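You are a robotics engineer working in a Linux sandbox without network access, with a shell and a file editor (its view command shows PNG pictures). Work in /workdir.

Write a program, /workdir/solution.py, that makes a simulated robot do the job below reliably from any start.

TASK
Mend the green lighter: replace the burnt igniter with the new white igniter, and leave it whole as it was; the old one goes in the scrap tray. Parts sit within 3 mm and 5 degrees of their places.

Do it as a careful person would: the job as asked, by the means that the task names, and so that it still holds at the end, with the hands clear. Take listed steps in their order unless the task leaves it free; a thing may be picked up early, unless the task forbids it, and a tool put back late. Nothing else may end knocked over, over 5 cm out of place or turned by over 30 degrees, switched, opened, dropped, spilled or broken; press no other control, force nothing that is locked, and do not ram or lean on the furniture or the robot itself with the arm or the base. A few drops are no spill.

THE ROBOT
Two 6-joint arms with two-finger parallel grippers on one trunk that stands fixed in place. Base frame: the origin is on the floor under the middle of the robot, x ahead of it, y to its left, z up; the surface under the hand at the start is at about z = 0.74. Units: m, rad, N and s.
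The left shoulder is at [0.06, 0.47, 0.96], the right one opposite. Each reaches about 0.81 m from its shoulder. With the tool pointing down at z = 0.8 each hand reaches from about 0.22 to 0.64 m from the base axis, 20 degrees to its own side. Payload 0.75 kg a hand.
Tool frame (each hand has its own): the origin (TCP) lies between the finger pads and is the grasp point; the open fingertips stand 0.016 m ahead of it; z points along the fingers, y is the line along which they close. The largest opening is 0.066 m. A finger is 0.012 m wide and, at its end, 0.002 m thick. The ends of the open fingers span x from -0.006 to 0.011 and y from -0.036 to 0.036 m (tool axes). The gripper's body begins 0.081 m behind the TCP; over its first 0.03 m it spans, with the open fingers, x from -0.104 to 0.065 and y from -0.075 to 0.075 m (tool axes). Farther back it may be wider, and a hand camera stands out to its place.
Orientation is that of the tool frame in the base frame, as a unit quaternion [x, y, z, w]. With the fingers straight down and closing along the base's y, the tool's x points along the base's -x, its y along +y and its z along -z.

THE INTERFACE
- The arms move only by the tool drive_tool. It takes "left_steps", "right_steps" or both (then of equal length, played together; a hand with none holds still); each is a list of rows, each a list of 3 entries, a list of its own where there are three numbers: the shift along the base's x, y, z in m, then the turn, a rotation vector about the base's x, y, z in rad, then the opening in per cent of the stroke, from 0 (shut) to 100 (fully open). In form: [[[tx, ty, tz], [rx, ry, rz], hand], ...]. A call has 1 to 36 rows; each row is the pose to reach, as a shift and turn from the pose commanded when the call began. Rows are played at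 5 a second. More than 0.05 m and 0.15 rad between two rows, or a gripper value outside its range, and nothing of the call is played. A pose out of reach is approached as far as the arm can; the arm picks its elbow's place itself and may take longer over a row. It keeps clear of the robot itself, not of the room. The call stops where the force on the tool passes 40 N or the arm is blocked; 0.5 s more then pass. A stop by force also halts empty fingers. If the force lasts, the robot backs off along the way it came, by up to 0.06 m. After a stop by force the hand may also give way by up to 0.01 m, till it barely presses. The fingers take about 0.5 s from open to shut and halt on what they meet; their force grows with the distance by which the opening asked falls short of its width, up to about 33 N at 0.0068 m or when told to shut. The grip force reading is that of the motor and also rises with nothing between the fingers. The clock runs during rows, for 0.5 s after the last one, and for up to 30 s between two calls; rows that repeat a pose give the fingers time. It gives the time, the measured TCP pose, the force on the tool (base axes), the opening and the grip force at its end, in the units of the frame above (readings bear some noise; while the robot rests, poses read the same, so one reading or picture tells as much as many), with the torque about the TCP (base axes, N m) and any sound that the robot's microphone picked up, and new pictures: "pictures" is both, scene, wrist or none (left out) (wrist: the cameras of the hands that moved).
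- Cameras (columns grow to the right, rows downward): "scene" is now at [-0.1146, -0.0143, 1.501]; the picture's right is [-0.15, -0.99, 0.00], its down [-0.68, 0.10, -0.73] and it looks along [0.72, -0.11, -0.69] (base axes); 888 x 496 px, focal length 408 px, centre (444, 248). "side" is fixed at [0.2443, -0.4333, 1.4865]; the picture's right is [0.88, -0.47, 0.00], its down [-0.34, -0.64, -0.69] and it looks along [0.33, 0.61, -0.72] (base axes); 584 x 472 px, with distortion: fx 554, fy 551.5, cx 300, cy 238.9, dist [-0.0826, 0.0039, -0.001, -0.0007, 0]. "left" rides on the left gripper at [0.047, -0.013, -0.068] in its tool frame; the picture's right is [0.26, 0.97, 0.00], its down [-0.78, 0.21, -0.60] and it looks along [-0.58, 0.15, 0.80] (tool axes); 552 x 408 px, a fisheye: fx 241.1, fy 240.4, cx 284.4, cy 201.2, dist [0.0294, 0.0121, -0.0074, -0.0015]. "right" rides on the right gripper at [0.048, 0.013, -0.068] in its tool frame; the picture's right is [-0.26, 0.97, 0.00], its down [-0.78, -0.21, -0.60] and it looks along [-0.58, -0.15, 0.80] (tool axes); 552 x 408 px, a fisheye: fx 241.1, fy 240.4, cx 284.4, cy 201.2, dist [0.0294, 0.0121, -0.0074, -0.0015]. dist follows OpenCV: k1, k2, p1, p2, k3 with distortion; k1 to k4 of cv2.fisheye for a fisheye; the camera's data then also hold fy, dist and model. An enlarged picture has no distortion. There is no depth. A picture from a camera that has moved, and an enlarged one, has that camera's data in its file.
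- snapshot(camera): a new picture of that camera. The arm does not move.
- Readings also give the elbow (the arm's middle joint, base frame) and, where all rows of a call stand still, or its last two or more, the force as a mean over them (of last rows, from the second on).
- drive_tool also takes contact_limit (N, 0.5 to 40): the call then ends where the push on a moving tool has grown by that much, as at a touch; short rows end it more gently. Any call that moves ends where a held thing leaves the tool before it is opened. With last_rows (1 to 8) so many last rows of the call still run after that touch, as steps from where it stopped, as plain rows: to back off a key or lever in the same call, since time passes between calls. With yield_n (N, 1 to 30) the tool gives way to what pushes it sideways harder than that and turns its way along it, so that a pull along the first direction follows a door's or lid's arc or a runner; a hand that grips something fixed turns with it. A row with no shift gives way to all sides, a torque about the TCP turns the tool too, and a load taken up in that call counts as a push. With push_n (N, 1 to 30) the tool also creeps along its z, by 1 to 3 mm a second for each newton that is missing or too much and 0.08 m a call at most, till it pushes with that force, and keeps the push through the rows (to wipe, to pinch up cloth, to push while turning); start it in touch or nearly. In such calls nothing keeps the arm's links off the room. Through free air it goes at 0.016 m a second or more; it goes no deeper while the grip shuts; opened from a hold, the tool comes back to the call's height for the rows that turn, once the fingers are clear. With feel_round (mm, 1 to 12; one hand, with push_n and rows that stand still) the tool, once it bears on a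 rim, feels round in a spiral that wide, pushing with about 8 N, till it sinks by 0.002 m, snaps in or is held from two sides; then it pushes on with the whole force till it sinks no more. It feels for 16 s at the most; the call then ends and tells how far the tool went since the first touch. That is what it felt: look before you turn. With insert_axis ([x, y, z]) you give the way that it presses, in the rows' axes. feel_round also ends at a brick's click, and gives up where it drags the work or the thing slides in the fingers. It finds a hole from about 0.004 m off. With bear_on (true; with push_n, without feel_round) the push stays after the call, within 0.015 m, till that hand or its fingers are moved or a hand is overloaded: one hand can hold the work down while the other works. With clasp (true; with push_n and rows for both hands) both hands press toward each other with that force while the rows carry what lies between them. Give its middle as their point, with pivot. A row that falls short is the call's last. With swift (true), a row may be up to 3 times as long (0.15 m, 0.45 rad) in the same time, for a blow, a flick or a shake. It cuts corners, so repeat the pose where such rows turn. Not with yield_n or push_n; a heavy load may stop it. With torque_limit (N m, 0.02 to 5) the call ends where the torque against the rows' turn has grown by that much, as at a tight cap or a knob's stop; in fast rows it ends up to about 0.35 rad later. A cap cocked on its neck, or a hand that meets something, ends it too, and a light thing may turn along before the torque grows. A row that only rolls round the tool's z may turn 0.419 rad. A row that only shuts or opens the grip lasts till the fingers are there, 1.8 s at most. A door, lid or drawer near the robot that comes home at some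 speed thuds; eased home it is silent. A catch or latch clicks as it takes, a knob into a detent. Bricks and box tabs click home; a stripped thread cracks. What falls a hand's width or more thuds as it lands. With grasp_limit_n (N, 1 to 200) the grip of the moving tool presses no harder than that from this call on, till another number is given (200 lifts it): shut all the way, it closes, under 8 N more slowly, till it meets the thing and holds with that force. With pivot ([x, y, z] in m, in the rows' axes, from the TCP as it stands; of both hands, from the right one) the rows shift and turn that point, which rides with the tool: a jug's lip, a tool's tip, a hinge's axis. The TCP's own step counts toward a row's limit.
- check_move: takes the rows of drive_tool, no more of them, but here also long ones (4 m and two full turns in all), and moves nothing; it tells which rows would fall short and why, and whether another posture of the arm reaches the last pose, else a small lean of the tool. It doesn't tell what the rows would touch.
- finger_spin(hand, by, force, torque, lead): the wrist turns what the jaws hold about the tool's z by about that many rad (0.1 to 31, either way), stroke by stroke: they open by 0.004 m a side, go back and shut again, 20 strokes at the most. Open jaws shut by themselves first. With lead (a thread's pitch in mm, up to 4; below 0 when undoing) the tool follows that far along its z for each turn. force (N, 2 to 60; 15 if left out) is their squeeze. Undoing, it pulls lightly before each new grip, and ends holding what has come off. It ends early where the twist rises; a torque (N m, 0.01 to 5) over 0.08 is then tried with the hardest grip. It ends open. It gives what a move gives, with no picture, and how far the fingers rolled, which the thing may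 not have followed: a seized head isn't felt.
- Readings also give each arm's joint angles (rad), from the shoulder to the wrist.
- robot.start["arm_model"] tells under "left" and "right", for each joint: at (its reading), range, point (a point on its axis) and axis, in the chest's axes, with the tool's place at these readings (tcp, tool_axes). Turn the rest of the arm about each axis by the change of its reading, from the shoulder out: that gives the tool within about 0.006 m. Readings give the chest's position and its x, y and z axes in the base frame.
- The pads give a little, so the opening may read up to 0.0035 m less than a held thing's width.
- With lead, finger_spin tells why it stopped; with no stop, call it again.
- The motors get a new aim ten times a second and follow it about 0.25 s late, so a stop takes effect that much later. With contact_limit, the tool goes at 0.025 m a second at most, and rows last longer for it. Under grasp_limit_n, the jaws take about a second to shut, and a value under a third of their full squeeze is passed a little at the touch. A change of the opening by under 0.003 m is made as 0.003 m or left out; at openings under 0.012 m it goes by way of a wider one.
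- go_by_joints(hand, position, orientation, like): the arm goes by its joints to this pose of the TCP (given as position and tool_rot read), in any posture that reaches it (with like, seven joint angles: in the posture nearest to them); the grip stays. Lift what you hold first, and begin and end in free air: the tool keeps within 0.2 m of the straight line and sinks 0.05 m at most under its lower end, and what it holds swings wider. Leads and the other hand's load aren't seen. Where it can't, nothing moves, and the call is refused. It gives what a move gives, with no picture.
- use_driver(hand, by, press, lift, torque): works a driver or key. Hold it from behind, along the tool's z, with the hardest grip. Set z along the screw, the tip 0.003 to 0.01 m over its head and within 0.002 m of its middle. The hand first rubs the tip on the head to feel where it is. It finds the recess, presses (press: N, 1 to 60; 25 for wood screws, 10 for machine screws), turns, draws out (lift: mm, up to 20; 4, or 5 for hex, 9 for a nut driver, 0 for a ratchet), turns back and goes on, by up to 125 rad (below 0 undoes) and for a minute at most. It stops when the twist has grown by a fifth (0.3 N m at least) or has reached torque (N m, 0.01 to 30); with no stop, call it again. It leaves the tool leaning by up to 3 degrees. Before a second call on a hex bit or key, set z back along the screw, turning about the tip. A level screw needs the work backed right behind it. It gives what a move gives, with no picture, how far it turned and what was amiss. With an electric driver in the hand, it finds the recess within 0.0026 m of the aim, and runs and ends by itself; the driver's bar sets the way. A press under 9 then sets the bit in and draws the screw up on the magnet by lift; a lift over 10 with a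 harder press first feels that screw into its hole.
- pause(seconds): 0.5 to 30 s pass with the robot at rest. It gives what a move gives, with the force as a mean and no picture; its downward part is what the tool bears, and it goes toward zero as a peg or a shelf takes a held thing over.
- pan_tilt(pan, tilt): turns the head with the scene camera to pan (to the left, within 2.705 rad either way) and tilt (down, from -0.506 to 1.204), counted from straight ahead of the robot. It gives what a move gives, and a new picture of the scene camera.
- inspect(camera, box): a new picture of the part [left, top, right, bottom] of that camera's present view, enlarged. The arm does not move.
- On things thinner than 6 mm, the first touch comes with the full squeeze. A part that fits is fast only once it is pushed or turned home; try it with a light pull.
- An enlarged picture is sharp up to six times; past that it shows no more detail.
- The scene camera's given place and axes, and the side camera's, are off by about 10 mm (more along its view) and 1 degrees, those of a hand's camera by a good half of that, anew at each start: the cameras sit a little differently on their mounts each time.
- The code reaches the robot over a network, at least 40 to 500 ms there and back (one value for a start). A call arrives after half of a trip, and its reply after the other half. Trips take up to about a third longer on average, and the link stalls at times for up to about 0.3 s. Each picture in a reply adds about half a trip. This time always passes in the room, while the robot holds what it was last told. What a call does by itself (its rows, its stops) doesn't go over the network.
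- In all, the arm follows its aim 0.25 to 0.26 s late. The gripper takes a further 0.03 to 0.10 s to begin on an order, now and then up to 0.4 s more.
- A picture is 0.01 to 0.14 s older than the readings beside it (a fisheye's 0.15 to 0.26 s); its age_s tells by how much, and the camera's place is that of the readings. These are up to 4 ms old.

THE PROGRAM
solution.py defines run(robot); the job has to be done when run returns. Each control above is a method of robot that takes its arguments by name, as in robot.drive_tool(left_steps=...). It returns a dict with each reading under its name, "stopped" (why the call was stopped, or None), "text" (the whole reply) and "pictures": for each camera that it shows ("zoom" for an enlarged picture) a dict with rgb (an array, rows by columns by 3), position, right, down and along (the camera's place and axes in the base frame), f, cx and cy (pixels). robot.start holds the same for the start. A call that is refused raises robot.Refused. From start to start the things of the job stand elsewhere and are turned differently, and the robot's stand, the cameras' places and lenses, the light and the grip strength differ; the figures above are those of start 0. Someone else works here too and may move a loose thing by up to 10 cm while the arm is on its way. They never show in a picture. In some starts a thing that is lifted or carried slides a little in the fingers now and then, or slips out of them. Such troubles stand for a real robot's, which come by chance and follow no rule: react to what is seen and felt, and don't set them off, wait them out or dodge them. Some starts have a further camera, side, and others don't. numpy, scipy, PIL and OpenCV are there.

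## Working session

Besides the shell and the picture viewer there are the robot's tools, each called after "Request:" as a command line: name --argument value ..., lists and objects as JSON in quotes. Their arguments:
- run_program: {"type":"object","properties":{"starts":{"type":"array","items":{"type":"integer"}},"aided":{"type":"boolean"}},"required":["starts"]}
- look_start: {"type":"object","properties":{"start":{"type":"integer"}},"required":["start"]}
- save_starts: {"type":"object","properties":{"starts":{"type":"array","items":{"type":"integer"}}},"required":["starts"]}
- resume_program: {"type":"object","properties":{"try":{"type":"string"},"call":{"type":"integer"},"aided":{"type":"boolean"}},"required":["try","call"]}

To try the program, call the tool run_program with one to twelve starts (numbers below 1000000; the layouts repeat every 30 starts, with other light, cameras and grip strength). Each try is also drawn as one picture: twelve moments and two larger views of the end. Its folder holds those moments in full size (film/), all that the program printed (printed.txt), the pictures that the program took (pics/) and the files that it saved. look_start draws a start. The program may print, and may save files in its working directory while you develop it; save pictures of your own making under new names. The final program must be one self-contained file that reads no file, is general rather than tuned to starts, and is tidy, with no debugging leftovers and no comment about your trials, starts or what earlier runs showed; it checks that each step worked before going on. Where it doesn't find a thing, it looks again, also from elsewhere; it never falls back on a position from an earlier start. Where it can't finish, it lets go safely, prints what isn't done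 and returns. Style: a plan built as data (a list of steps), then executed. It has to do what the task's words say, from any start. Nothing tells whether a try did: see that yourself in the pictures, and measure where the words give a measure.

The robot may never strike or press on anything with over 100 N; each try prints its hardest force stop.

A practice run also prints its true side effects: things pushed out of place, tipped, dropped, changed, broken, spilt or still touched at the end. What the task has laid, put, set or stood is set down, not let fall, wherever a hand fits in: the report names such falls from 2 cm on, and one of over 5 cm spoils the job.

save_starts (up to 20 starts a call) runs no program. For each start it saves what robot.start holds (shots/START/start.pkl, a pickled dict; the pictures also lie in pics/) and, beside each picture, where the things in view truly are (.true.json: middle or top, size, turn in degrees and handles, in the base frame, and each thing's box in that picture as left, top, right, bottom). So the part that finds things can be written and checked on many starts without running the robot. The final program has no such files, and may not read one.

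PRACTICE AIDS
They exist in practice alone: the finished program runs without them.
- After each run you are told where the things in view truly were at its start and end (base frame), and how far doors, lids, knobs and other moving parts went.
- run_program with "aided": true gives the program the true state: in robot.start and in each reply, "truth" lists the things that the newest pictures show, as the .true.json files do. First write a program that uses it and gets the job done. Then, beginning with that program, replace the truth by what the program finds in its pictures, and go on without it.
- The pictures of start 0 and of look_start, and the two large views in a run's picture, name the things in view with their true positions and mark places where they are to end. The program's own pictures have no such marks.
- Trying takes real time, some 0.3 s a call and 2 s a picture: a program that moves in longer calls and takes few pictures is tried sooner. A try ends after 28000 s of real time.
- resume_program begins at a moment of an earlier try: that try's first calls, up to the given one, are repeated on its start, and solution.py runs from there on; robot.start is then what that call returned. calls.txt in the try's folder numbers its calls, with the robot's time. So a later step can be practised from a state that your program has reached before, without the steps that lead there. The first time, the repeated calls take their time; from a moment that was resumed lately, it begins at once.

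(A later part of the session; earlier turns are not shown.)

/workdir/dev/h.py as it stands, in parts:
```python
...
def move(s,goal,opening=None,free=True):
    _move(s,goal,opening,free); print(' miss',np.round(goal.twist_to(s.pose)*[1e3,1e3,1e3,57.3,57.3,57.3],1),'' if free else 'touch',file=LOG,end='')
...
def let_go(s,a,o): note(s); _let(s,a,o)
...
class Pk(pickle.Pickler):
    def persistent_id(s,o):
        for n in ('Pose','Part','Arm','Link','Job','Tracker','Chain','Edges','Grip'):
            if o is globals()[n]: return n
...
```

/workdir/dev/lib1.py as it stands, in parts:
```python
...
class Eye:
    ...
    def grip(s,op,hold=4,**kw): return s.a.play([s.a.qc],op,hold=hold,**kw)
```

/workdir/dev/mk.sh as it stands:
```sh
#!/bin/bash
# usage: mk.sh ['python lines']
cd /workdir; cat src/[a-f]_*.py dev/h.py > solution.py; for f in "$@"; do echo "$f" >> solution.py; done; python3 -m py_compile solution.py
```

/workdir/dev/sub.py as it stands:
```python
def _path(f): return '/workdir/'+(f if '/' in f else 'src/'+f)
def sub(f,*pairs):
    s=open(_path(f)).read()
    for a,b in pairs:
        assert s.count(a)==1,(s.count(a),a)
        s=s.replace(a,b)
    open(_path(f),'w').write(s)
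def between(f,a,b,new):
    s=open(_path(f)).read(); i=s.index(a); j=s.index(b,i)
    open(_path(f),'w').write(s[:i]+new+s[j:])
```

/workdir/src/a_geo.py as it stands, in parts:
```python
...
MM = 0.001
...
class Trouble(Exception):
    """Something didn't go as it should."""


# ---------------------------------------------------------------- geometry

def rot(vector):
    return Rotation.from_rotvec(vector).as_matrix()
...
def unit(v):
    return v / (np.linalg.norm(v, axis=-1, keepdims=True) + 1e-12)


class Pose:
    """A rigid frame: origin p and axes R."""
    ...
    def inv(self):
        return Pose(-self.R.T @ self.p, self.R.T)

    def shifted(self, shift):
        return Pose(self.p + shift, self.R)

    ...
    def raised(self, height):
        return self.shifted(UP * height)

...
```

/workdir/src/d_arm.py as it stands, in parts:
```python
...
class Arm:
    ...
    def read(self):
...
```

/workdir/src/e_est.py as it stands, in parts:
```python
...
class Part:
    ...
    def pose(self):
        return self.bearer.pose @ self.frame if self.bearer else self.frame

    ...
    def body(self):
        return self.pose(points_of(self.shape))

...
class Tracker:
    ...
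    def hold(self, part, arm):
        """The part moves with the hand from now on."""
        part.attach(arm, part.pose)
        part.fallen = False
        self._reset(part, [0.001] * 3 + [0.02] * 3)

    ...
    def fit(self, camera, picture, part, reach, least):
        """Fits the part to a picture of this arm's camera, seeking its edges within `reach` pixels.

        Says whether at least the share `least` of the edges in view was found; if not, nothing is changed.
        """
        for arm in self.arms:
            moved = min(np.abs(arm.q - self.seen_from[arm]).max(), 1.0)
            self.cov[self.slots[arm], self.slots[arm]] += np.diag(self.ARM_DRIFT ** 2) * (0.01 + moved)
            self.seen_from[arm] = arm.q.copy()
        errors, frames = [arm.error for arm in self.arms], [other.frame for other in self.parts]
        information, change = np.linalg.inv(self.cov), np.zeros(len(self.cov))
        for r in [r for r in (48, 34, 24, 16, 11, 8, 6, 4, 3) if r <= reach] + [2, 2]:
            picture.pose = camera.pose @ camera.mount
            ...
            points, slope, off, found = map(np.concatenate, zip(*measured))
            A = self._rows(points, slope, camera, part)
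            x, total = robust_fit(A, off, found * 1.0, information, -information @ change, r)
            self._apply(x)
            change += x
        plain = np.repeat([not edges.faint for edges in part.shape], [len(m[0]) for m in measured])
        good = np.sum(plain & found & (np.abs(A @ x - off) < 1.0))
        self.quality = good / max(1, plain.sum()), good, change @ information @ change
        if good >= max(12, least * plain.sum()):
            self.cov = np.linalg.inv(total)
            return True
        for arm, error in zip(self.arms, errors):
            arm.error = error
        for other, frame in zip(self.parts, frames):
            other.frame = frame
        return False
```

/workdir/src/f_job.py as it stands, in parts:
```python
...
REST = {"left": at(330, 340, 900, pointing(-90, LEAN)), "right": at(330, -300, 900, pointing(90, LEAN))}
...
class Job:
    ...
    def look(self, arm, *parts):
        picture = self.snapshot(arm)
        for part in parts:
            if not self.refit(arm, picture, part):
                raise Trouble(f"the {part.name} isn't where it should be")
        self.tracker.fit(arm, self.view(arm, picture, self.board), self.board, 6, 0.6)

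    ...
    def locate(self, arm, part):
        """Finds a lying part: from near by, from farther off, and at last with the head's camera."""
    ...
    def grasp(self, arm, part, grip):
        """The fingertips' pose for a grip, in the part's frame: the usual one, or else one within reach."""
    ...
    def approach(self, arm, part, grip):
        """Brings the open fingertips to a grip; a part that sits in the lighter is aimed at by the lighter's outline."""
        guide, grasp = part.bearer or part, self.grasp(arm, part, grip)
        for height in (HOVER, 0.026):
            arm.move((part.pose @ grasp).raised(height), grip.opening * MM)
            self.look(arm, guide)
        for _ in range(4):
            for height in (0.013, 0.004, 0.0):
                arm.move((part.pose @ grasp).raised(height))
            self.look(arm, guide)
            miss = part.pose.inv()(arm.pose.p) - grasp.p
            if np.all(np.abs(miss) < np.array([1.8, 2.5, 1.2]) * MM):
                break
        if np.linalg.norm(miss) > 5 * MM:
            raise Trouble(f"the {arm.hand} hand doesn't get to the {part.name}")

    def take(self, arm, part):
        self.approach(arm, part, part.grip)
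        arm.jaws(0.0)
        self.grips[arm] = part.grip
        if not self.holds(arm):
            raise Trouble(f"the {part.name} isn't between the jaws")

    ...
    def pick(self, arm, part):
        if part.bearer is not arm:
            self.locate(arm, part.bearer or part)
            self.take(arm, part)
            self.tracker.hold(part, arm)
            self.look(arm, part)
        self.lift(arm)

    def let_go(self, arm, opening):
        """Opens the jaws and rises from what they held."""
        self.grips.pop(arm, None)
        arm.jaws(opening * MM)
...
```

View /workdir/runs/060_start16/film.png

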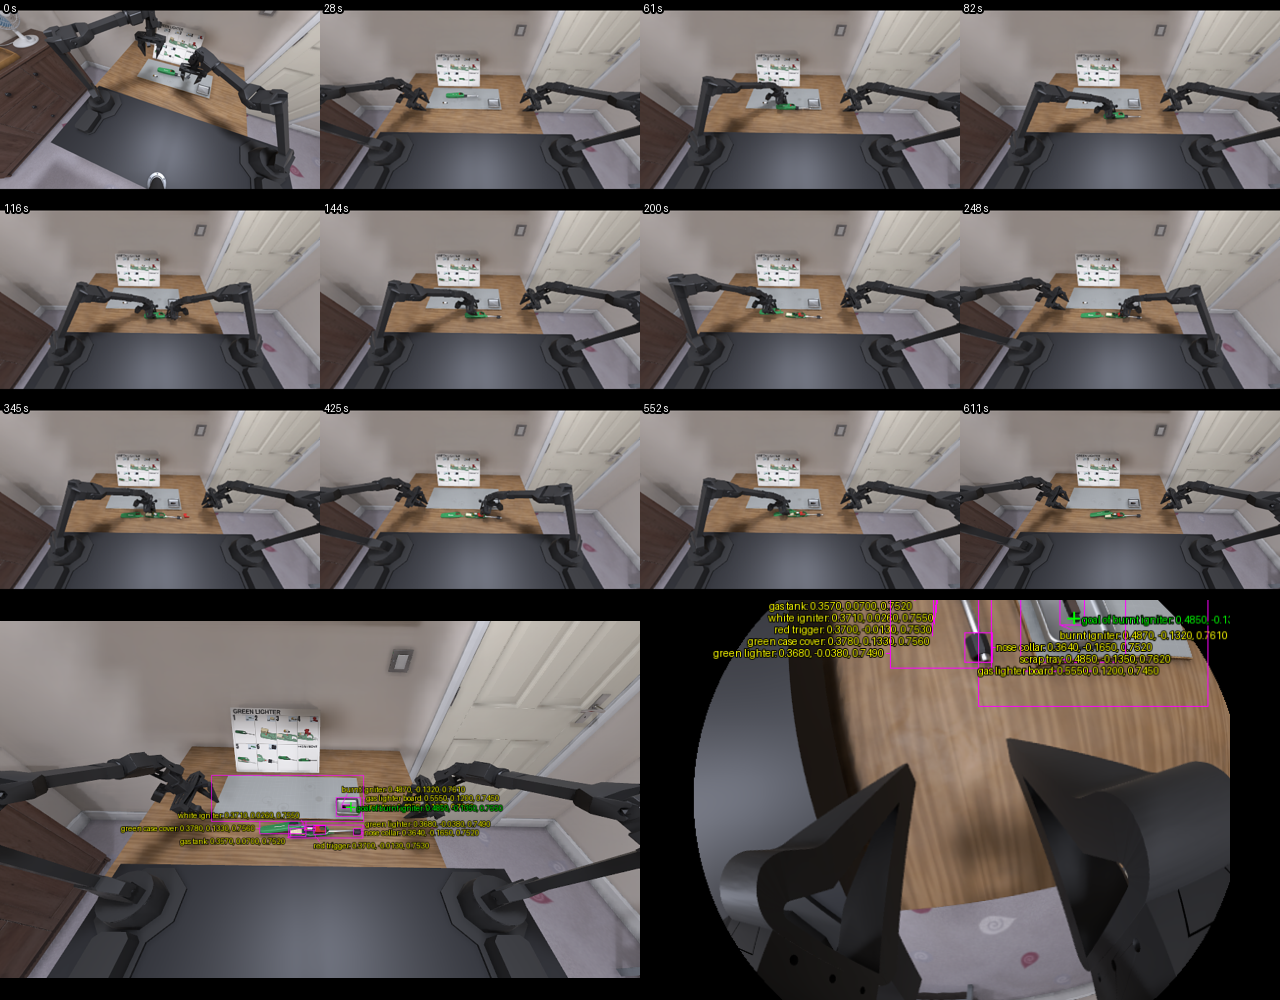

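```bash
cd /workdir && grep -H "TROUBLE" runs/05[0-9]*/printed.txt runs/060*/printed.txt | grep -v "on purpose" | cut -c1-170; sed -n 1,400p runs/060_start17/log.txt | awk '/=== 1 /{c++} c>=2' | cut -c1-220 | head -75
```

```text
runs/050_start3/printed.txt:TROUBLE 3 call 164 the cover doesn't come off
runs/053_start8/printed.txt:TROUBLE 1 call 33 the lighter isn't where it should be
runs/053_start8/printed.txt:TROUBLE 1 call 62 the lighter isn't where it should be
runs/054_start3/printed.txt:TROUBLE 3 call 117 the cover doesn't come off
runs/054_start7/printed.txt:TROUBLE 3 call 119 the cover doesn't come off
runs/054_start7/printed.txt:TROUBLE 3 call 181 a move was stopped: stopped in row 2 (left hand): the held thing left the tool; the commanded pose is now the measured one
runs/054_start7/printed.txt:TROUBLE 3 call 230 a move was stopped: stopped in row 2 (left hand): the force on the tool passed its limit at 40 N (the readings are from aft
runs/054_start7/printed.txt:TROUBLE 5 call 279 the right hand can't reach there
runs/054_start7/printed.txt:TROUBLE 5 call 279 the right hand can't reach there
runs/054_start7/printed.txt:TROUBLE 5 call 279 the right hand can't reach there
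runs/054_start7/printed.txt:TROUBLE 5 call 279 the right hand can't reach there
runs/054_start8/printed.txt:TROUBLE 8 call 218 the trigger isn't where it should be
runs/054_start9/printed.txt:TROUBLE 7 call 229 the new igniter doesn't lie in its seat
runs/054_start9/printed.txt:TROUBLE 8 call 339 the trigger doesn't go into its seat
runs/054_start9/printed.txt:TROUBLE 8 call 421 the trigger doesn't go into its seat
runs/054_start9/printed.txt:TROUBLE 8 call 509 the trigger doesn't go into its seat
runs/054_start9/printed.txt:TROUBLE 8 call 595 the trigger doesn't go into its seat
runs/058_start9/printed.txt:TROUBLE 8 call 361 the trigger doesn't go into its seat
runs/059_start11/printed.txt:TROUBLE 1 call 31 a move was stopped: stopped in row 3 (left hand): the held thing left the tool; the commanded pose is now the measured one
runs/060_start16/printed.txt:TROUBLE 9 call 475 the left hand doesn't get to the cover
runs/060_start16/printed.txt:TROUBLE 9 call 492 a move was stopped: stopped in row 2 (left hand): the force on the tool passed its limit at 40 N (the readings are from af
runs/060_start16/printed.txt:TROUBLE 9 call 518 the left hand doesn't get to the cover
runs/060_start16/printed.txt:TROUBLE 9 call 544 a move was stopped: stopped in row 2 (left hand): the force on the tool passed its limit at 40 N (the readings are from af
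runs/060_start16/printed.txt:TROUBLE 9 call 574 the left hand doesn't get to the cover
runs/060_start17/printed.txt:TROUBLE 1 call 52 a move was stopped: stopped in row 2 (left hand): the held thing left the tool; the commanded pose is now the measured one
runs/060_start17/printed.txt:TROUBLE 6 call 281 the burnt igniter is out of reach
=== 1 lay the lighter where both hands reach it (call 37)
  #38 t68 L n4 tip[448.9 127.9 864.8] F[9 -7 -3] w65.8  e[-5 -33 -1 26 0 -28] miss [3.0 1.7 0.8 -0.3 -0.4 0.5] 
    fit[16] #39 L board r11 ok 0.72 n111 chi1 d[-1.0 0.3 -0.7 -0.0 0.1 0.2] tipd[0.8 -0.0 0.4] 
    seek lighter 0.95 [444.5 25.1 751.0][0.0 0.0 -1.3]
    fit[17] #39 L lighter r4 ok 0.99 n183 chi2 d[0.5 1.3 6.8 -2.2 -0.1 0.4] tipd[-0.2 -0.4 -0.1] [444.7 26.0 757.7][-2.2 -0.1 -0.9]
  #40 t70 L n5 tip[442.1 80.8 807.2] F[-7 7 3] w65.8  e[-3 14 -23 33 -2 -28] miss [-2.8 2.6 -5.5 0.6 0.3 -0.0] 
    fit[18] #41 L lighter r4 ok 0.99 n183 chi1 d[-0.3 0.5 0.0 -0.6 1.2 0.1] tipd[0.1 -0.1 0.3] [444.6 26.4 758.1][-2.9 1.0 -0.8]
    fit[19] #41 L board r6 NO 0.40 n30 chi0 d[0.0 0.0 0.0 0.0 0.0 -0.0] tipd[0.0 0.0 0.0] 
  #42 t72 L n2 tip[443.8 78.4 786.6] F[-8 6 3] w65.8  e[-10 11 -17 40 -4 -39] miss [-1.0 -0.2 -1.9 0.4 0.1 0.1] 
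    fit[20] #43 L lighter r4 ok 0.99 n182 chi0 d[-0.1 -0.2 -0.3 0.0 0.3 -0.1] tipd[0.1 0.0 0.3] [444.6 26.2 758.0][-2.9 1.3 -0.8]
    fit[21] #43 L board r6 NO 0.32 n21 chi0 d[0.0 0.0 0.0 0.0 -0.0 0.0] tipd[0.0 0.0 0.0] 
  #44 t74 L n2 tip[443.5 77.7 774.3] F[-8 6 4] w65.8  e[-12 9 -13 41 -7 -42] miss [-1.4 -0.8 -1.2 0.2 0.3 -0.1] 
  #45 t75 L n2 tip[446.0 78.4 766.2] F[2 -2 3] w65.8  e[-9 12 -10 36 6 -33] miss [1.2 0.0 -0.2 -0.2 -0.4 0.2] 
  #46 t76 L n2 tip[445.5 78.1 762.6] F[-9 6 3] w65.8  e[-9 11 -21 30 7 -28] miss [0.7 -0.4 0.1 -0.3 -0.2 0.1] 
    fit[22] #47 L lighter r4 ok 0.97 n171 chi0 d[0.3 0.3 -0.1 0.0 -0.4 -0.0] tipd[-0.0 -0.0 0.1] [444.8 26.4 758.0][-2.8 0.8 -0.8]
    fit[23] #47 L board r6 NO 0.15 n8 chi0 d[0.0 -0.0 0.0 0.0 -0.0 0.0] tipd[0.0 0.0 0.0] 
  #48 t78 L n5 tip[446.2 77.4 763.0] F[-9 6 3] w49.6  e[-8 7 -11 32 -3 -31]
    fit[24] #49 L lighter(held) r4 ok 0.91 n150 chi1 d[0.9 -0.1 -0.0 0.0 0.1 0.1] tipd[0.0 0.0 0.0] [445.7 26.2 758.0][-2.8 1.0 -0.8]
    fit[25] #49 L board r6 NO 0.88 n7 chi0 d[0.0 0.0 0.0 -0.0 -0.0 0.0] tipd[0.0 0.0 0.0] 
  #50 t80 L n2 tip[446.9 76.3 769.8] F[6 -6 -7] w49.6  e[-8 -32 -13 31 8 -26] miss [0.7 -1.1 2.8 -0.3 -0.4 -0.2] touch
  #51 t81 L n2 tip[447.1 77.4 776.4] F[0 1 -6] w49.6  e[-9 -35 -20 34 6 -32] miss [0.9 -0.1 1.4 -0.1 -0.2 0.0] touch
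  #52 t83 L n2 tip[449.0 75.8 795.2] F[0 0 1] w0.0 stopped in row 2 (left hand): the held thing left the tool; the commanded pose is now the measured one
   TRUTH white ign [485 284 757] y-90 t0 | red trigg [450 60 764] y-94 t0 | green cas [450 90 771] y-95 t0 | nose coll [436 5 764] y82 t90 | scrap tra [485 -135 762] y-90 t0 | green lig [445 34 760] y-95 t0 |
!!! TROUBLE a move was stopped: stopped in row 2 (left hand): the held thing left the tool; the commanded pose is now the measured one
  #53 t85 L n5 tip[449.0 75.9 795.1] F[-1 -1 0] w12.0  e[0 0 0 0 0 2]
  #54 t86 L n3 tip[452.4 67.7 819.5] F[0 2 -5] w12.0  e[-1 -28 -3 5 1 -5] miss [3.3 -8.1 12.4 -2.0 -0.9 -0.7] touch
  #55 t87 L n2 tip[454.7 70.0 827.4] F[6 -6 -5] w12.0  e[-5 -27 5 0 7 -2] miss [5.7 -5.9 12.3 -2.2 -1.1 -0.2] 
=== 1 lay the lighter where both hands reach it (call 55)
  #56 t89 L n4 tip[451.1 122.3 866.0] F[9 -7 -3] w65.8  e[-3 -29 11 -8 5 7] miss [1.6 -1.6 2.0 -0.5 -0.1 -0.2] 
    fit[26] #57 L board r11 ok 0.74 n115 chi0 d[0.3 -0.0 0.6 -0.0 -0.0 0.1] tipd[-0.2 0.1 -0.5] 
    seek lighter 0.96 [440.5 24.9 751.0][0.0 0.0 -6.3]
    fit[27] #57 L lighter r4 ok 1.00 n184 chi0 d[1.1 0.0 -0.5 0.5 -0.2 0.4] tipd[-0.2 -0.0 0.0] [441.2 24.9 750.6][0.5 -0.2 -5.9]
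  #58 t92 L n5 tip[443.5 80.1 803.0] F[-8 6 2] w65.8  e[3 15 -14 1 0 -1] miss [-2.5 3.5 -5.0 0.7 0.6 0.1] 
    fit[28] #59 L lighter r4 ok 0.99 n182 chi1 d[0.0 0.3 -0.6 -0.2 0.7 0.1] tipd[0.1 -0.1 0.6] [441.4 25.0 750.5][0.3 0.4 -5.8]
    fit[29] #59 L board r6 NO 0.43 n32 chi0 d[0.0 0.0 0.0 0.0 -0.0 0.0] tipd[0.0 0.0 0.0] 
  #60 t93 L n2 tip[445.9 77.0 783.5] F[-8 6 3] w65.8  e[-4 13 -6 7 -7 -8] miss [-0.2 0.2 -0.3 0.3 0.2 -0.0] 
    fit[30] #61 L lighter r4 ok 0.99 n183 chi0 d[-0.0 -0.1 -0.2 0.1 0.3 -0.1] tipd[0.0 -0.0 0.1] [441.4 25.0 750.4][0.4 0.8 -5.9]
    fit[31] #61 L board r6 NO 0.33 n21 chi0 d[-0.0 0.0 0.0 -0.0 0.0 -0.0] tipd[0.0 0.0 0.0] 
  #62 t95 L n2 tip[447.3 76.2 772.1] F[-1 0 4] w65.8  e[-2 16 -6 1 -1 1] miss [1.0 -0.5 1.4 -0.3 -0.2 -0.1] 
  #63 t96 L n2 tip[445.8 75.7 762.8] F[-3 3 4] w65.8  e[0 16 -6 4 -3 -4] miss [-0.4 -1.0 1.1 -0.0 -0.1 -0.0] 
  #64 t97 L n2 tip[446.8 75.9 759.8] F[0 0 4] w65.8  e[-3 19 -6 3 -3 2] miss [0.6 -0.8 2.1 -0.2 -0.3 -0.3] 
    fit[32] #65 L lighter r4 ok 0.99 n181 chi0 d[0.3 0.3 -0.0 -0.0 -0.3 0.1] tipd[-0.0 -0.0 0.1] [441.7 25.3 750.4][0.4 0.4 -5.8]
    fit[33] #65 L board r6 NO 0.21 n11 chi0 d[0.0 0.0 0.0 0.0 0.0 0.0] tipd[0.0 0.0 0.0] 
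  #66 t99 L n2 tip[446.5 77.0 770.8] F[8 -5 -5] w65.8  e[-3 -28 5 -1 3 0] miss [0.0 -0.0 0.1 -0.1 0.0 0.1] 
  #67 t100 L n2 tip[444.5 78.2 761.0] F[0 -1 4] w65.8  e[-2 17 -1 -4 -6 4] miss [-2.0 1.2 -0.8 -0.0 0.4 -0.0] 
  #68 t101 L n2 tip[445.6 76.3 756.9] F[-7 6 4] w65.8  e[0 13 -5 -1 -8 2] miss [-0.8 -0.7 -0.9 0.1 0.2 -0.1] 
    fit[34] #69 L lighter r4 ok 0.99 n172 chi0 d[-0.1 0.2 -0.1 0.0 0.0 -0.1] tipd[0.0 -0.0 0.0] [441.7 25.4 750.4][0.4 0.5 -5.9]
    fit[35] #69 L board r6 NO 0.18 n9 chi0 d[0.0 -0.0 -0.0 -0.0 0.0 -0.0] tipd[0.0 0.0 0.0] 
  #70 t104 L n5 tip[446.8 75.6 757.2] F[-3 4 6] w49.3  e[-1 13 -5 -1 -1 -3]
    fit[36] #71 L lighter(held) r4 ok 0.92 n146 chi0 d[0.2 -0.5 0.2 -0.1 -0.2 -0.1] tipd[0.0 0.0 0.0] [441.8 24.9 750.6][0.3 0.2 -6.0]
    fit[37] #71 L board r6 NO 1.00 n8 chi0 d[0.0 0.0 0.0 -0.0 0.0 0.0] tipd[0.0 0.0 0.0] 
  #72 t105 L n2 tip[446.3 75.8 757.6] F[2 -1 -7] w49.3  e[-2 -35 -4 -1 4 2] miss [-0.5 0.2 -3.6 0.2 0.1 -0.0] touch
  #73 t106 L n2 tip[445.7 75.6 765.0] F[-1 0 -7] w49.3  e[-5 -37 -2 -2 1 8] miss [-1.1 0.0 -4.2 0.2 0.1 -0.3] touch
  #74 t108 L n3 tip[447.4 75.2 788.3] F[2 -2 -6] w49.3  e[-3 -35 -8 -5 10 7] miss [0.6 -0.3 -3.3 -0.1 -0.1 0.0] 
  #75 t110 L n6 tip[360.3 13.0 790.6] F[8 -10 -4] w49.3  e[2 -30 1 4 2 3] miss [0.7 2.0 -0.7 0.3 -0.3 -0.0] 
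    fit[38] #76 L lighter(held) r4 ok 0.97 n156 chi2 d[-0.0 0.1 0.1 -0.1 -0.3 -0.1] tipd[0.0 0.0 0.0] [360.6 -37.8 784.2][0.2 -0.5 -0.2]
    fit[39] #76 L board r6 ok 1.00 n34 chi1 d[-1.4 0.1 -0.7 0.1 0.1 -0.1] tipd[1.4 -0.3 0.6] 
  #77 t112 L n4 tip[359.0 12.7 759.1] F[-6 7 3] w49.3  e[3 15 -13 10 -5 -3] miss [-0.6 2.0 -1.3 0.4 0.3 0.0] 
  #78 t113 L n2 tip[361.1 10.6 753.6] F[-2 2 3] w49.3  e[5 19 -13 9 -1 -3] miss [1.6 -0.1 2.2 -0.2 -0.2 0.2] 
  #79 t114 L n2 tip[360.7 10.0 745.9] F[-2 4 4] w49.3  e[3 19 -12 8 5 -6] miss [1.1 -0.8 1.1 -0.2 -0.2 0.3] touch
  #80 t116 L n5 tip[360.5 10.0 744.8] F[-5 8 2] w66.1  e[3 15 -8 11 1 -6]
  #81 t117 L n2 tip[359.2 10.0 755.6] F[1 -1 -6] w66.1  e[2 -33 4 7 -1 -3] miss [-1.4 -0.1 -1.2 0.2 0.3 -0.1] touch
  #82 t118 L n3 tip[361.1 7.5 794.9] F[0 0 -6] w66.1  e[-1 -30 -5 1 3 5] miss [0.6 -2.5 1.9 -0.4 -0.1 -0.2] 
    fit[40] #83 L lighter r4 ok 0.99 n183 chi0 d[-0.9 -0.4 -0.3 0.1 0.0 -0.3] tipd[0.2 0.0 0.2] [360.7 -41.3 740.0][0.0 0.0 0.0]
    fit[41] #83 L board r6 ok 1.00 n54 chi0 d[0.1 -0.0 0.1 0.0 -0.0 -0.0] tipd[-0.1 -0.0 -0.0] 
   TRUTH white ign [485 284 757] y-90 t0 | red trigg [366 -7 753] y-89 t0 | green cas [363 23 760] y-89 t0 | nose coll [357 -63 753] y88 t90 | scrap tra [485 -135 762] y-90 t0 | green lig [364 -33 749] y-89 t0 |
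=== 2 pull the collar off the case (call 83)
  #84 t121 L n5 tip[362.5 57.5 858.4] F[6 -8 -5] w66.1  e[0 -24 14 10 -9 -7] miss [1.8 -0.5 5.4 -0.1 -0.1 0.1] 
    fit[42] #85 L board r11 ok 1.00 n108 chi0 d[-0.1 0.1 -0.0 0.0 0.0 0.0] tipd[0.0 -0.0 0.0] 
    seek lighter 0.97 [362.0 -41.3 740.0][0.0 0.0 1.3]
    fit[43] #85 L lighter r4 ok 1.00 n184 chi1 d[-1.3 -0.5 0.8 -0.0 0.0 -1.2] tipd[0.3 0.3 -0.6] [361.1 -41.4 740.0][0.0 -0.0 0.1]
  #86 t123 L n5 tip[358.7 11.2 792.0] F[-6 8 2] w66.1  e[1 14 -6 14 -6 -7] miss [-1.7 0.6 -5.0 0.4 0.1 0.0] 
    fit[44] #87 L lighter r4 ok 0.99 n183 chi1 d[-0.3 0.6 -0.6 0.1 0.1 -0.0] tipd[0.1 -0.2 0.5] [361.1 -41.0 740.0][0.0 -0.0 0.1]
    fit[45] #87 L board r6 ok 1.00 n53 chi0 d[0.1 0.0 0.0 -0.0 -0.0 0.0] tipd[-0.1 0.0 -0.0] 
  #88 t125 L n2 tip[358.7 12.5 772.1] F[1 -2 4] w66.1  e[-3 17 2 15 -5 -13] miss [-1.5 1.5 -0.9 0.2 0.1 0.1] 
```

```bash
cd /workdir && grep -A3 "### SLIP" runs/060_start1[67]/log.txt | grep SLIP; for s in 16 17; do grep -B1 "TROUBLE dropped" runs/060_start$s/log.txt | grep TRUTH | cut -c1-330; done; awk '/### SLIP burnt/{c++} c>=1' runs/060_start17/log.txt | cut -c1-200 | head -60
```

```text
runs/060_start16/log.txt:### SLIP lighter 0.6
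runs/060_start16/log.txt:### SLIP cover 0.8
runs/060_start16/log.txt:### SLIP trigger 0.6
runs/060_start16/log.txt:### SLIP burnt igniter 0.6
runs/060_start16/log.txt:### SLIP new igniter 0.97
runs/060_start16/log.txt:### SLIP trigger 0.55
runs/060_start16/log.txt:### SLIP cover 0.5
runs/060_start17/log.txt:### SLIP lighter 0.6
runs/060_start17/log.txt:### SLIP cover 0.8
runs/060_start17/log.txt:### SLIP trigger 0.6
runs/060_start17/log.txt:### SLIP burnt igniter 0.6
runs/060_start17/log.txt:### SLIP new igniter 0.97
runs/060_start17/log.txt:### SLIP trigger 0.55
runs/060_start17/log.txt:### SLIP cover 0.5
runs/060_start17/log.txt:### SLIP lighter 0.35
   TRUTH white ign [485 285 757] y-90 t0 | green cas [442 93 771] y-93 t0 | nose coll [431 7 764] y66 t90 | scrap tra [485 -135 762] y-90 t0 | green lig [440 37 760] y-93 t0 | red trigg [443 63 764] y-92 t0 |
   TRUTH white ign [485 285 757] y-90 t0 | green cas [369 205 746] y-90 t0 | nose coll [347 -164 752] y-8 t90 | scrap tra [485 -135 762] y-90 t0 | green lig [366 -45 749] y-95 t0 | red trigg [370 -20 753] y-94 t0 | gas tank [368 63 752] y-95 t0 | burnt ign [377 18 755] y-95 t0 |
   TRUTH white ign [485 285 757] y-90 t0 | green cas [369 205 746] y-90 t0 | nose coll [347 -164 752] y-8 t90 | scrap tra [485 -135 762] y-90 t0 | green lig [364 -43 749] y-95 t0 | red trigg [368 -228 747] y-90 t0 | gas tank [367 65 752] y-96 t0 | burnt ign [375 15 758] y-97 t8 |
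   TRUTH white ign [371 22 759] y-112 t0 | green cas [369 205 746] y-90 t0 | nose coll [347 -164 752] y-8 t90 | scrap tra [485 -135 762] y-90 t0 | green lig [364 -43 749] y-95 t0 | red trigg [368 -228 747] y-90 t0 | gas tank [367 65 752] y-96 t0 | burnt ign [487 -132 761] y-90 t0 |
   TRUTH white ign [374 19 755] y-95 t0 | green cas [369 205 746] y-90 t0 | nose coll [347 -164 752] y-8 t90 | scrap tra [485 -135 762] y-90 t0 | green lig [363 -44 749] y-95 t0 | red trigg [368 -19 753] y-95 t0 | gas tank [366 65 752] y-95 t0 | burnt ign [487 -132 761] y-90 t0 |
   TRUTH white ign [374 19 755] y-95 t0 | green cas [390 116 756] y-84 t26 | nose coll [347 -164 752] y-8 t90 | scrap tra [485 -135 762] y-90 t0 | green lig [363 -44 749] y-95 t0 | red trigg [368 -19 753] y-95 t0 | gas tank [365 65 752] y-95 t0 | burnt ign [487 -132 761] y-90 t0 |
   TRUTH white ign [485 284 757] y-90 t0 | red trigg [451 62 771] y-90 t3 | green cas [448 93 775] y-90 t3 | nose coll [441 6 773] y-90 t87 | scrap tra [485 -135 762] y-90 t0 | green lig [448 36 768] y-90 t3 |
   TRUTH white ign [485 284 757] y-90 t0 | red trigg [372 -17 756] y-91 t9 | green cas [370 208 746] y-89 t0 | nose coll [362 -162 752] y179 t90 | scrap tra [485 -135 762] y-90 t0 | green lig [371 -40 749] y-91 t0 | gas tank [366 68 752] y-91 t0 | burnt ign [377 23 755] y-91 t0 |
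   TRUTH white ign [485 284 757] y-90 t0 | red trigg [375 -224 747] y-90 t0 | green cas [370 208 746] y-89 t0 | nose coll [362 -162 752] y179 t90 | scrap tra [485 -135 762] y-90 t0 | green lig [370 -40 749] y-91 t0 | gas tank [366 69 752] y-91 t0 | burnt ign [378 25 756] y-90 t7 |
   TRUTH white ign [379 23 758] y-91 t7 | red trigg [375 -224 747] y-90 t0 | green cas [370 208 746] y-89 t0 | nose coll [362 -162 752] y179 t90 | scrap tra [485 -135 762] y-90 t0 | green lig [372 -39 749] y-91 t0 | gas tank [367 69 752] y-91 t0 | burnt ign [487 -134 761] y-90 t0 |
   TRUTH white ign [379 26 755] y-91 t0 | red trigg [375 -12 753] y-91 t0 | green cas [370 208 746] y-89 t0 | nose coll [362 -162 752] y179 t90 | scrap tra [485 -135 762] y-90 t0 | green lig [372 -38 749] y-91 t0 | gas tank [366 71 752] y-91 t0 | burnt ign [487 -134 761] y-90 t0 |
   TRUTH white ign [381 28 755] y-91 t0 | red trigg [378 -10 753] y-91 t0 | green cas [404 164 757] y-91 t9 | nose coll [363 -162 752] y179 t90 | scrap tra [485 -135 762] y-90 t0 | green lig [374 -36 749] y-91 t0 | gas tank [369 72 752] y-91 t0 | burnt ign [487 -134 761] y-90 t0 |
   TRUTH white ign [455 88 766] y-94 t0 | red trigg [450 50 764] y-94 t0 | green cas [449 81 771] y-94 t0 | nose coll [437 -5 764] y176 t90 | scrap tra [485 -135 762] y-90 t0 | green lig [446 25 760] y-94 t0 | gas tank [366 75 752] y-91 t0 | burnt ign [487 -134 761] y-90 t0 |
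### SLIP burnt igniter 0.6
  #274 t352 R n2 tip[379.4 20.0 782.4] F[1 1 -5] w10.9  e[-4 -40 -12 11 8 -7] miss [2.5 1.4 0.2 0.2 -0.4 0.0] 
  #275 t354 R n3 tip[379.8 20.5 783.7] F[-1 0 -5] w18.8  e[-4 -40 -8 11 5 -7]
  #276 t356 R n5 tip[380.0 20.9 784.7] F[1 2 -4] w0.0  e[-4 -38 -8 11 5 -7]
   TRUTH white ign [485 284 757] y-90 t0 | red trigg [375 -224 747] y-90 t0 | green cas [370 208 746] y-89 t0 | nose coll [362 -162 752] y179 t90 | scrap tra [485 -135 762] y-90 t0 | green lig [370 -4
   TRUTH white ign [485 284 757] y-90 t0 | red trigg [375 -224 747] y-90 t0 | green cas [370 208 746] y-89 t0 | nose coll [362 -162 752] y179 t90 | scrap tra [485 -135 762] y-90 t0 | green lig [370 -4
!!! TROUBLE dropped on purpose
  #277 t358 R n5 tip[380.5 21.0 785.7] F[3 5 -3] w12.0  e[-3 -37 -7 11 5 -5]
  #278 t359 R n2 tip[382.1 22.2 798.1] F[2 3 -6] w12.0  e[-2 -39 -15 4 15 0] miss [1.6 1.2 0.4 0.5 -0.3 0.0] touch
  #279 t360 R n2 tip[381.9 23.1 806.6] F[3 5 -6] w12.0  e[0 -37 -18 7 22 -4] miss [1.4 2.1 1.0 0.6 -0.6 -0.1] 
=== 6 put the burnt igniter in the scrap tray (call 279)
  #280 t361 R n3 tip[380.7 -8.8 837.0] F[8 9 -4] w66.1  e[-5 -35 -4 10 14 -11] miss [0.0 0.3 0.9 0.2 0.0 -0.2] 
    fit[129] #281 R board r11 ok 0.84 n65 chi0 d[0.1 0.2 0.1 0.0 -0.0 -0.0] tipd[-0.1 -0.2 -0.0] 
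    seek burnt igniter 0.56 [422.1 87.9 740.0][0.0 0.0 -2.6]
    fit[130] #281 R burnt igniter r4 NO 0.38 n27 chi2 d[0.0 0.0 0.0 0.0 -0.0 0.0] tipd[0.0 0.0 0.0] 
    fit[131] #281 R burnt igniter r11 NO 0.46 n31 chi2 d[0.0 0.0 0.0 0.0 -0.0 0.0] tipd[0.0 0.0 0.0] 
    fit[132] #281 R burnt igniter r24 ok 0.71 n62 chi239 d[8.4 -8.9 -2.9 0.9 -132.9 -5.3] tipd[0.1 0.2 0.1] [430.3 79.1 737.2][4.0 -132.7 -6.6]
   TRUTH white ign [485 284 757] y-90 t0 | red trigg [375 -224 747] y-90 t0 | green cas [370 208 746] y-89 t0 | nose coll [362 -162 752] y179 t90 | scrap tra [485 -135 762] y-90 t0 | green lig [370 -4
!!! TROUBLE the burnt igniter is out of reach
=== 6 put the burnt igniter in the scrap tray (call 281)
  #282 t365 R n5 tip[426.7 47.7 821.0] F[-11 -13 0] w66.1  e[5 2 -23 4 16 3] miss [0.9 -2.0 -2.6 -0.1 0.1 0.3] 
    fit[133] #283 R board r11 ok 0.80 n82 chi0 d[0.3 0.0 -0.3 0.0 0.1 -0.0] tipd[-0.3 -0.1 0.1] 
    seek burnt igniter 0.54 [418.4 147.5 740.0][0.0 0.0 -2.6]
    fit[134] #283 R burnt igniter r4 NO 0.41 n31 chi0 d[0.0 -0.0 0.0 -0.0 -0.0 -0.0] tipd[0.0 0.0 0.0] 
    fit[135] #283 R burnt igniter r11 NO 0.41 n31 chi0 d[0.0 -0.0 0.0 -0.0 -0.0 -0.0] tipd[0.0 0.0 0.0] 
    fit[136] #283 R burnt igniter r24 NO 0.41 n31 chi0 d[0.0 -0.0 0.0 -0.0 -0.0 -0.0] tipd[0.0 0.0 0.0] 
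    seek burnt igniter 0.71 [379.4 70.0 751.0][-0.0 -0.0 -180.0]
    fit[137] #283 R burnt igniter r4 NO 0.31 n27 chi4 d[0.0 -0.0 0.0 0.0 0.0 0.0] tipd[0.0 0.0 0.0] 
    fit[138] #283 R burnt igniter r11 NO 0.31 n27 chi6 d[0.0 -0.0 0.0 0.0 0.0 0.0] tipd[0.0 0.0 0.0] 
    fit[139] #283 R burnt igniter r24 NO 0.16 n14 chi1 d[0.0 -0.0 0.0 0.0 0.0 0.0] tipd[0.0 0.0 0.0] 
  #284 t372 R n6 tip[411.2 26.9 914.3] F[11 13 -1] w66.1  e[-3 -54 12 4 8 3] miss [0.9 2.5 -2.8 -0.1 0.1 0.2] 
    fit[140] #285 R board r11 ok 0.86 n119 chi0 d[0.1 -0.8 -0.5 -0.1 0.0 -0.0] tipd[-0.2 0.5 0.3] 
    seek burnt igniter 0.48 [417.5 125.6 740.0][-0.0 -0.0 -180.0]
    fit[141] #285 R burnt igniter r4 NO 0.36 n31 chi0 d[0.0 0.0 -0.0 0.0 -0.0 0.0] tipd[0.0 0.0 0.0] 
    fit[142] #285 R burnt igniter r11 NO 0.43 n37 chi2 d[0.0 0.0 -0.0 0.0 -0.0 0.0] tipd[0.0 0.0 0.0] 
    fit[143] #285 R burnt igniter r24 NO 0.43 n37 chi2 d[0.0 0.0 -0.0 0.0 -0.0 0.0] tipd[0.0 0.0 0.0] 
    seek burnt igniter 0.84 [376.9 16.8 751.0][0.0 0.0 2.6]
    fit[144] #285 R burnt igniter r4 ok 0.99 n86 chi2 d[-0.7 2.8 0.0 4.6 0.0 -3.1] tipd[0.0 -0.4 -0.1] [376.2 19.1 750.9][4.6 -0.1 -0.5]
  #286 t378 R n7 tip[375.1 15.8 812.5] F[2 2 4] w22.4  e[3 1 -4 15 6 -7] miss [-1.2 -2.7 3.6 -0.2 -0.2 -0.2] 
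    fit[145] #287 R burnt igniter r4 ok 0.87 n76 chi2 d[-0.3 0.3 3.3 1.0 1.0 0.1] tipd[0.1 -0.2 -0.5] [376.1 19.3 753.7][5.5 0.9 -0.5]
    fit[146] #287 R board r6 ok 1.00 n23 chi0 d[-0.5 -0.0 -0.5 -0.0 0.0 0.0] tipd[0.4 0.0 0.4] 
  #288 t380 R n2 tip[377.2 17.7 788.2] F[-7 -7 3] w22.4  e[1 3 -22 4 10 -1] miss [0.6 -0.9 0.2 0.3 0.2 -0.3] 
    fit[147] #289 R burnt igniter r4 ok 0.87 n76 chi1 d[0.5 -0.2 0.1 0.4 -1.1 -0.6] tipd[0.0 -0.0 -0.1] [376.9 19.1 754.1][5.9 -0.1 -1.0]
    fit[148] #289 R board r6 ok 1.00 n19 chi0 d[-0.0 0.0 0.0 -0.0 -0.0 0.0] tipd[-0.0 -0.0 0.0] 
  #290 t382 R n2 tip[376.1 18.7 775.5] F[1 1 4] w22.4  e[5 2 -2 4 1 5] miss [-0.8 0.4 0.5 -0.0 0.1 0.5] 
  #291 t383 R n2 tip[375.9 18.3 765.9] F[2 1 4] w22.4  e[3 4 -9 4 9 2] miss [-1.0 0.0 -0.1 0.0 -0.0 -0.0] 
  #292 t384 R n2 tip[376.7 18.5 764.2] F[-4 -5 4] w22.4  e[-3 9 -25 10 12 -5] miss [-0.1 0.2 2.2 0.0 -0.3 -0.2] 
    fit[149] #293 R burnt igniter r4 ok 0.95 n83 chi1 d[-0.0 -0.0 -0.1 -0.6 -0.7 -0.2] tipd[-0.0 0.0 -0.1] [376.8 19.1 753.9][5.3 -0.8 -1.2]
    fit[150] #293 R board r6 ok 1.00 n17 chi0 d[-0.1 0.1 -0.1 -0.0 -0.0 0.0] tipd[0.1 0.0 0.1] 
  #294 t386 R n2 tip[377.3 19.9 776.3] F[3 4 -5] w22.4  e[4 -33 -23 -5 19 10] miss [0.5 1.5 1.4 0.5 -0.3 -0.0] 
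  #295 t387 R n2 tip[375.3 19.6 766.0] F[-3 -4 3] w22.4  e[0 6 -23 5 14 1] miss [-1.5 1.2 0.0 0.0 -0.2 0.1] 
  #296 t388 R n2 tip[374.8 19.4 761.2] F[-6 -8 3] w22.4  e[-6 5 -23 4 12 1] miss [-2.0 0.9 -0.7 -0.0 0.0 0.1] 
    fit[151] #297 R burnt igniter r4 ok 0.93 n81 chi0 d[0.1 0.1 0.2 -0.3 0.1 0.1] tipd[0.0 0.0 -0.1] [377.0 19.2 754.1][5.0 -0.6 -1.2]
    fit[152] #297 R board r6 ok 1.00 n16 chi0 d[0.1 0.1 0.2 0.0 -0.0 0.0] tipd[-0.1 -0.1 -0.2] 
  #298 t390 R n2 tip[377.3 19.0 773.1] F[-2 -2 -6] w22.4  e[-5 -39 -16 8 16 -5] miss [0.4 0.6 -1.8 -0.2 -0.0 -0.1] 
  #299 t391 R n2 tip[375.6 17.3 764.6] F[2 2 2] w22.4  e[-4 4 -11 9 10 -3] miss [-1.2 -1.1 -1.4 -0.3 0.1 0.1] 
  #300 t392 R n2 tip[376.8 18.8 761.1] F[-6 -7 3] w22.4  e[-4 2 -23 5 16 -2] miss [-0.0 0.3 -0.9 0.1 -0.0 -0.1] 
    fit[153] #301 R burnt igniter r4 ok 0.94 n82 chi0 d[0.1 -0.1 -0.0 -0.3 -0.1 -0.1] tipd[0.0 0.0 -0.0] [377.1 19.1 753.9][4.7 -0.8 -1.3]
    fit[154] #301 R board r6 ok 1.00 n16 chi0 d[-0.0 0.0 -0.0 -0.0 0.0 0.0] tipd[0.0 0.0 0.0] 
  #302 t394 R n5 tip[378.6 19.6 761.4] F[-7 -7 2] w10.6  e[-2 -2 -15 2 12 3]
```

```bash
cd /workdir && cat runs/05[4-9]*/log.txt runs/060*/log.txt | grep " ok " | sed -E 's/.*#[0-9]+ ([LR]) (.*) r([0-9]+) ok ([0-9.]+) n([0-9]+) chi([0-9]+).*/\6 \2 r\3 \4/' | sort -n -r | head -40; cat runs/05[4-9]*/log.txt runs/060*/log.txt | grep -c " ok "; cat runs/05[4-9]*/log.txt runs/060*/log.txt | grep "seek" | awk '{n=$2; s=$3; if ($3 !~ /^[0-9]/) {n=$2"_"$3; s=$4}; print n, s}' | sort | awk '{c[$1]++; if (c[$1]<=14) a[$1]=a[$1]" "$2} END {for (k in a) print k, c[k], a[k]}'
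```

```text
239 burnt igniter r24 0.71
69 cover r24 1.00
59 cover r24 0.95
43 lighter(held) r11 0.83
20 cover r4 1.00
19 lighter r4 0.99
18 cover r11 0.99
17 cover(held) r4 0.99
16 cover r4 0.99
16 cover r4 0.99
14 cover(held) r4 0.99
14 board r24 0.82
13 cover(held) r4 0.99
12 lighter(held) r4 0.87
12 lighter r4 0.99
11 lighter r4 0.99
11 lighter r4 0.83
11 cover r4 0.70
11 cover r11 0.99
11 board r11 0.84
10 lighter r4 0.99
10 cover(held) r4 0.99
10 board r6 1.00
10 board r6 1.00
9 lighter(held) r4 1.00
9 lighter(held) r4 0.89
9 lighter r11 1.00
9 cover r4 0.96
9 board r6 1.00
9 board r24 0.91
8 lighter r4 0.99
8 cover(held) r4 0.99
8 cover(held) r4 0.99
8 cover r4 0.99
8 cover r4 0.92
8 board r48 1.00
7 lighter(held) r4 0.99
7 lighter(held) r4 0.98
7 lighter(held) r4 0.83
7 lighter r4 0.99
3126
trigger 31  0.13 0.14 0.15 0.28 0.42 0.43 0.52 0.53 0.71 0.75 0.76 0.76 0.79 0.84
new_igniter 32  0.35 0.36 0.49 0.55 0.56 0.58 0.58 0.64 0.67 0.71 0.72 0.72 0.73 0.74
burnt_igniter 7  0.48 0.54 0.56 0.56 0.71 0.84 0.90
board 14  0.88 0.91 0.92 0.92 0.92 0.93 0.94 0.95 0.95 0.95 0.96 0.96 0.96 0.96
lighter 163  0.18 0.19 0.21 0.24 0.73 0.74 0.75 0.75 0.76 0.76 0.77 0.77 0.78 0.79
cover 21  0.51 0.53 0.88 0.92 0.92 0.93 0.95 0.95 0.96 0.97 0.98 0.98 0.98 0.98
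scrap_tray 27  0.54 0.55 0.59 0.68 0.70 0.70 0.70 0.71 0.73 0.75 0.76 0.76 0.76 0.77
collar 11  0.83 0.83 0.85 0.85 0.86 0.86 0.87 0.87 0.87 0.90 0.90
```

```bash
cd /workdir && cp -r src old/src_060 && python3 - <<'E'
exec(open('dev/sub.py').read())
sub('e_est.py',
("""        Says whether at least the share `least` of the edges in view was found; if not, nothing is changed.
""","""        Says whether the share `least` of the edges in view was found in a likely pose; if not, nothing is changed.
"""),
("""        if good >= max(12, least * plain.sum()):""","""        if good >= max(12, least * plain.sum()) and change @ information @ change < 80:"""))
sub('a_geo.py',
('''    """Something didn't go as it should."""
''','''    """Something didn't go as it should."""


class Blocked(Trouble):
    """Something is in the fingertips' way."""
'''))
sub('f_job.py',
("""                arm.move((part.pose @ grasp).raised(height))
            self.look(arm, guide)
            miss = part.pose.inv()(arm.pose.p) - grasp.p
            if np.all(np.abs(miss) < np.array([1.8, 2.5, 1.2]) * MM):
                break
        if np.linalg.norm(miss) > 5 * MM:
            raise Trouble(f"the {arm.hand} hand doesn't get to the {part.name}")
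""","""                arm.move((part.pose @ grasp).raised(height), free=height > 0.01 or not part.fallen)
            self.look(arm, guide)
            miss = part.pose.inv()(arm.pose.p) - grasp.p
            if np.all(np.abs(miss) < np.array([1.8, 2.5, 1.2]) * MM) or miss[2] > 7 * MM:
                break
        if np.linalg.norm(miss) > 5 * MM:
            raise Blocked(f"the {arm.hand} hand doesn't get to the {part.name}")

    def drag_clear(self, arm, part):
        \"\"\"Sets the shut fingertips on a part that lies against the lighter, and draws it away.\"\"\"
        middle = part.pose(part.middle)
        away = unit((middle - self.lighter.pose(self.lighter.middle)) * [1, 1, 0])
        spot = Pose([*middle[:2], part.body[:, 2].max()], REST[arm.hand].R)
        self.let_go(arm, part.grip.opening)
        arm.move(spot.raised(0.015), 0.0)
        for depth in np.arange(0, 0.02, 0.003):
            arm.move(spot.raised(-depth), free=False)
            if arm.pose.p[2] > spot.p[2] - depth + 0.005:
                break
        arm.move(spot.raised(-depth).shifted(0.035 * away), free=False)
"""),
("""            self.locate(arm, part.bearer or part)
            self.take(arm, part)
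            self.tracker.hold(part, arm)
""","""            self.locate(arm, part.bearer or part)
            try:
                self.take(arm, part)
            except Blocked:
                if not part.bearer and part is not self.lighter:
                    self.drag_clear(arm, part)
                raise
            self.tracker.hold(part, arm)
"""))
sub('dev/h.py',("'Chain','Edges','Grip')","'Chain','Edges','Grip')"))
E
bash dev/mk.sh "RESUME=('060_start16',9)" 'SLIP={(9,4):0.5}' LAST=9 && echo ok
```

```text
ok
```

Request:
resume_program --try "060_start16" --call 429 --aided true

```text
start 16: the program ran to its end; ended at 570 s after 99 calls; force stops 0; side effects: gl shell was pushed out of place; picture: runs/061_start16/film.png
truly, at the start (base frame, m): white igniter middle [0.485, 0.285, 0.757], turned -90.0 degrees; green case cover middle [0.572, 0.202, 0.771], turned -90.0 degrees; nose collar middle [0.565, 0.116, 0.764], turned 88.0 degrees; scrap tray top [0.485, -0.135, 0.755], turned -90.0 degrees; scrap tray middle [0.485, -0.135, 0.762], turned -90.0 degrees; gas lighter board middle [0.555, 0.12, 0.745], turned -90.0 degrees; green lighter middle [0.572, 0.146, 0.76], turned -90.0 degrees
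truly, at the end (base frame, m): gas tank middle [0.337, 0.053, 0.752], turned -79.0 degrees; white igniter middle [0.357, 0.011, 0.755], turned -79.0 degrees; red trigger middle [0.361, -0.027, 0.753], turned -79.0 degrees; green case cover middle [0.391, 0.146, 0.746], turned -83.0 degrees; nose collar middle [0.378, -0.173, 0.752], turned 23.0 degrees; burnt igniter middle [0.487, -0.132, 0.761], turned -90.0 degrees; scrap tray top [0.485, -0.135, 0.755], turned -90.0 degrees; scrap tray middle [0.485, -0.135, 0.762], turned -90.0 degrees; green lighter middle [0.363, -0.053, 0.749], turned -79.0 degrees; gas lighter board middle [0.555, 0.12, 0.745], turned -90.0 degrees
TROUBLE 9 call 450 dropped on purpose
TROUBLE 9 call 470 the left hand doesn't get to the cover
TROUBLE 9 call 490 the left hand doesn't get to the cover
TROUBLE 9 call 516 the cover isn't between the jaws
TROUBLE 9 call 523 the cover isn't where it should be
TROUBLE 9 call 527 the cover isn't where it should be
NOT DONE 9
9@429 cpu 6
```

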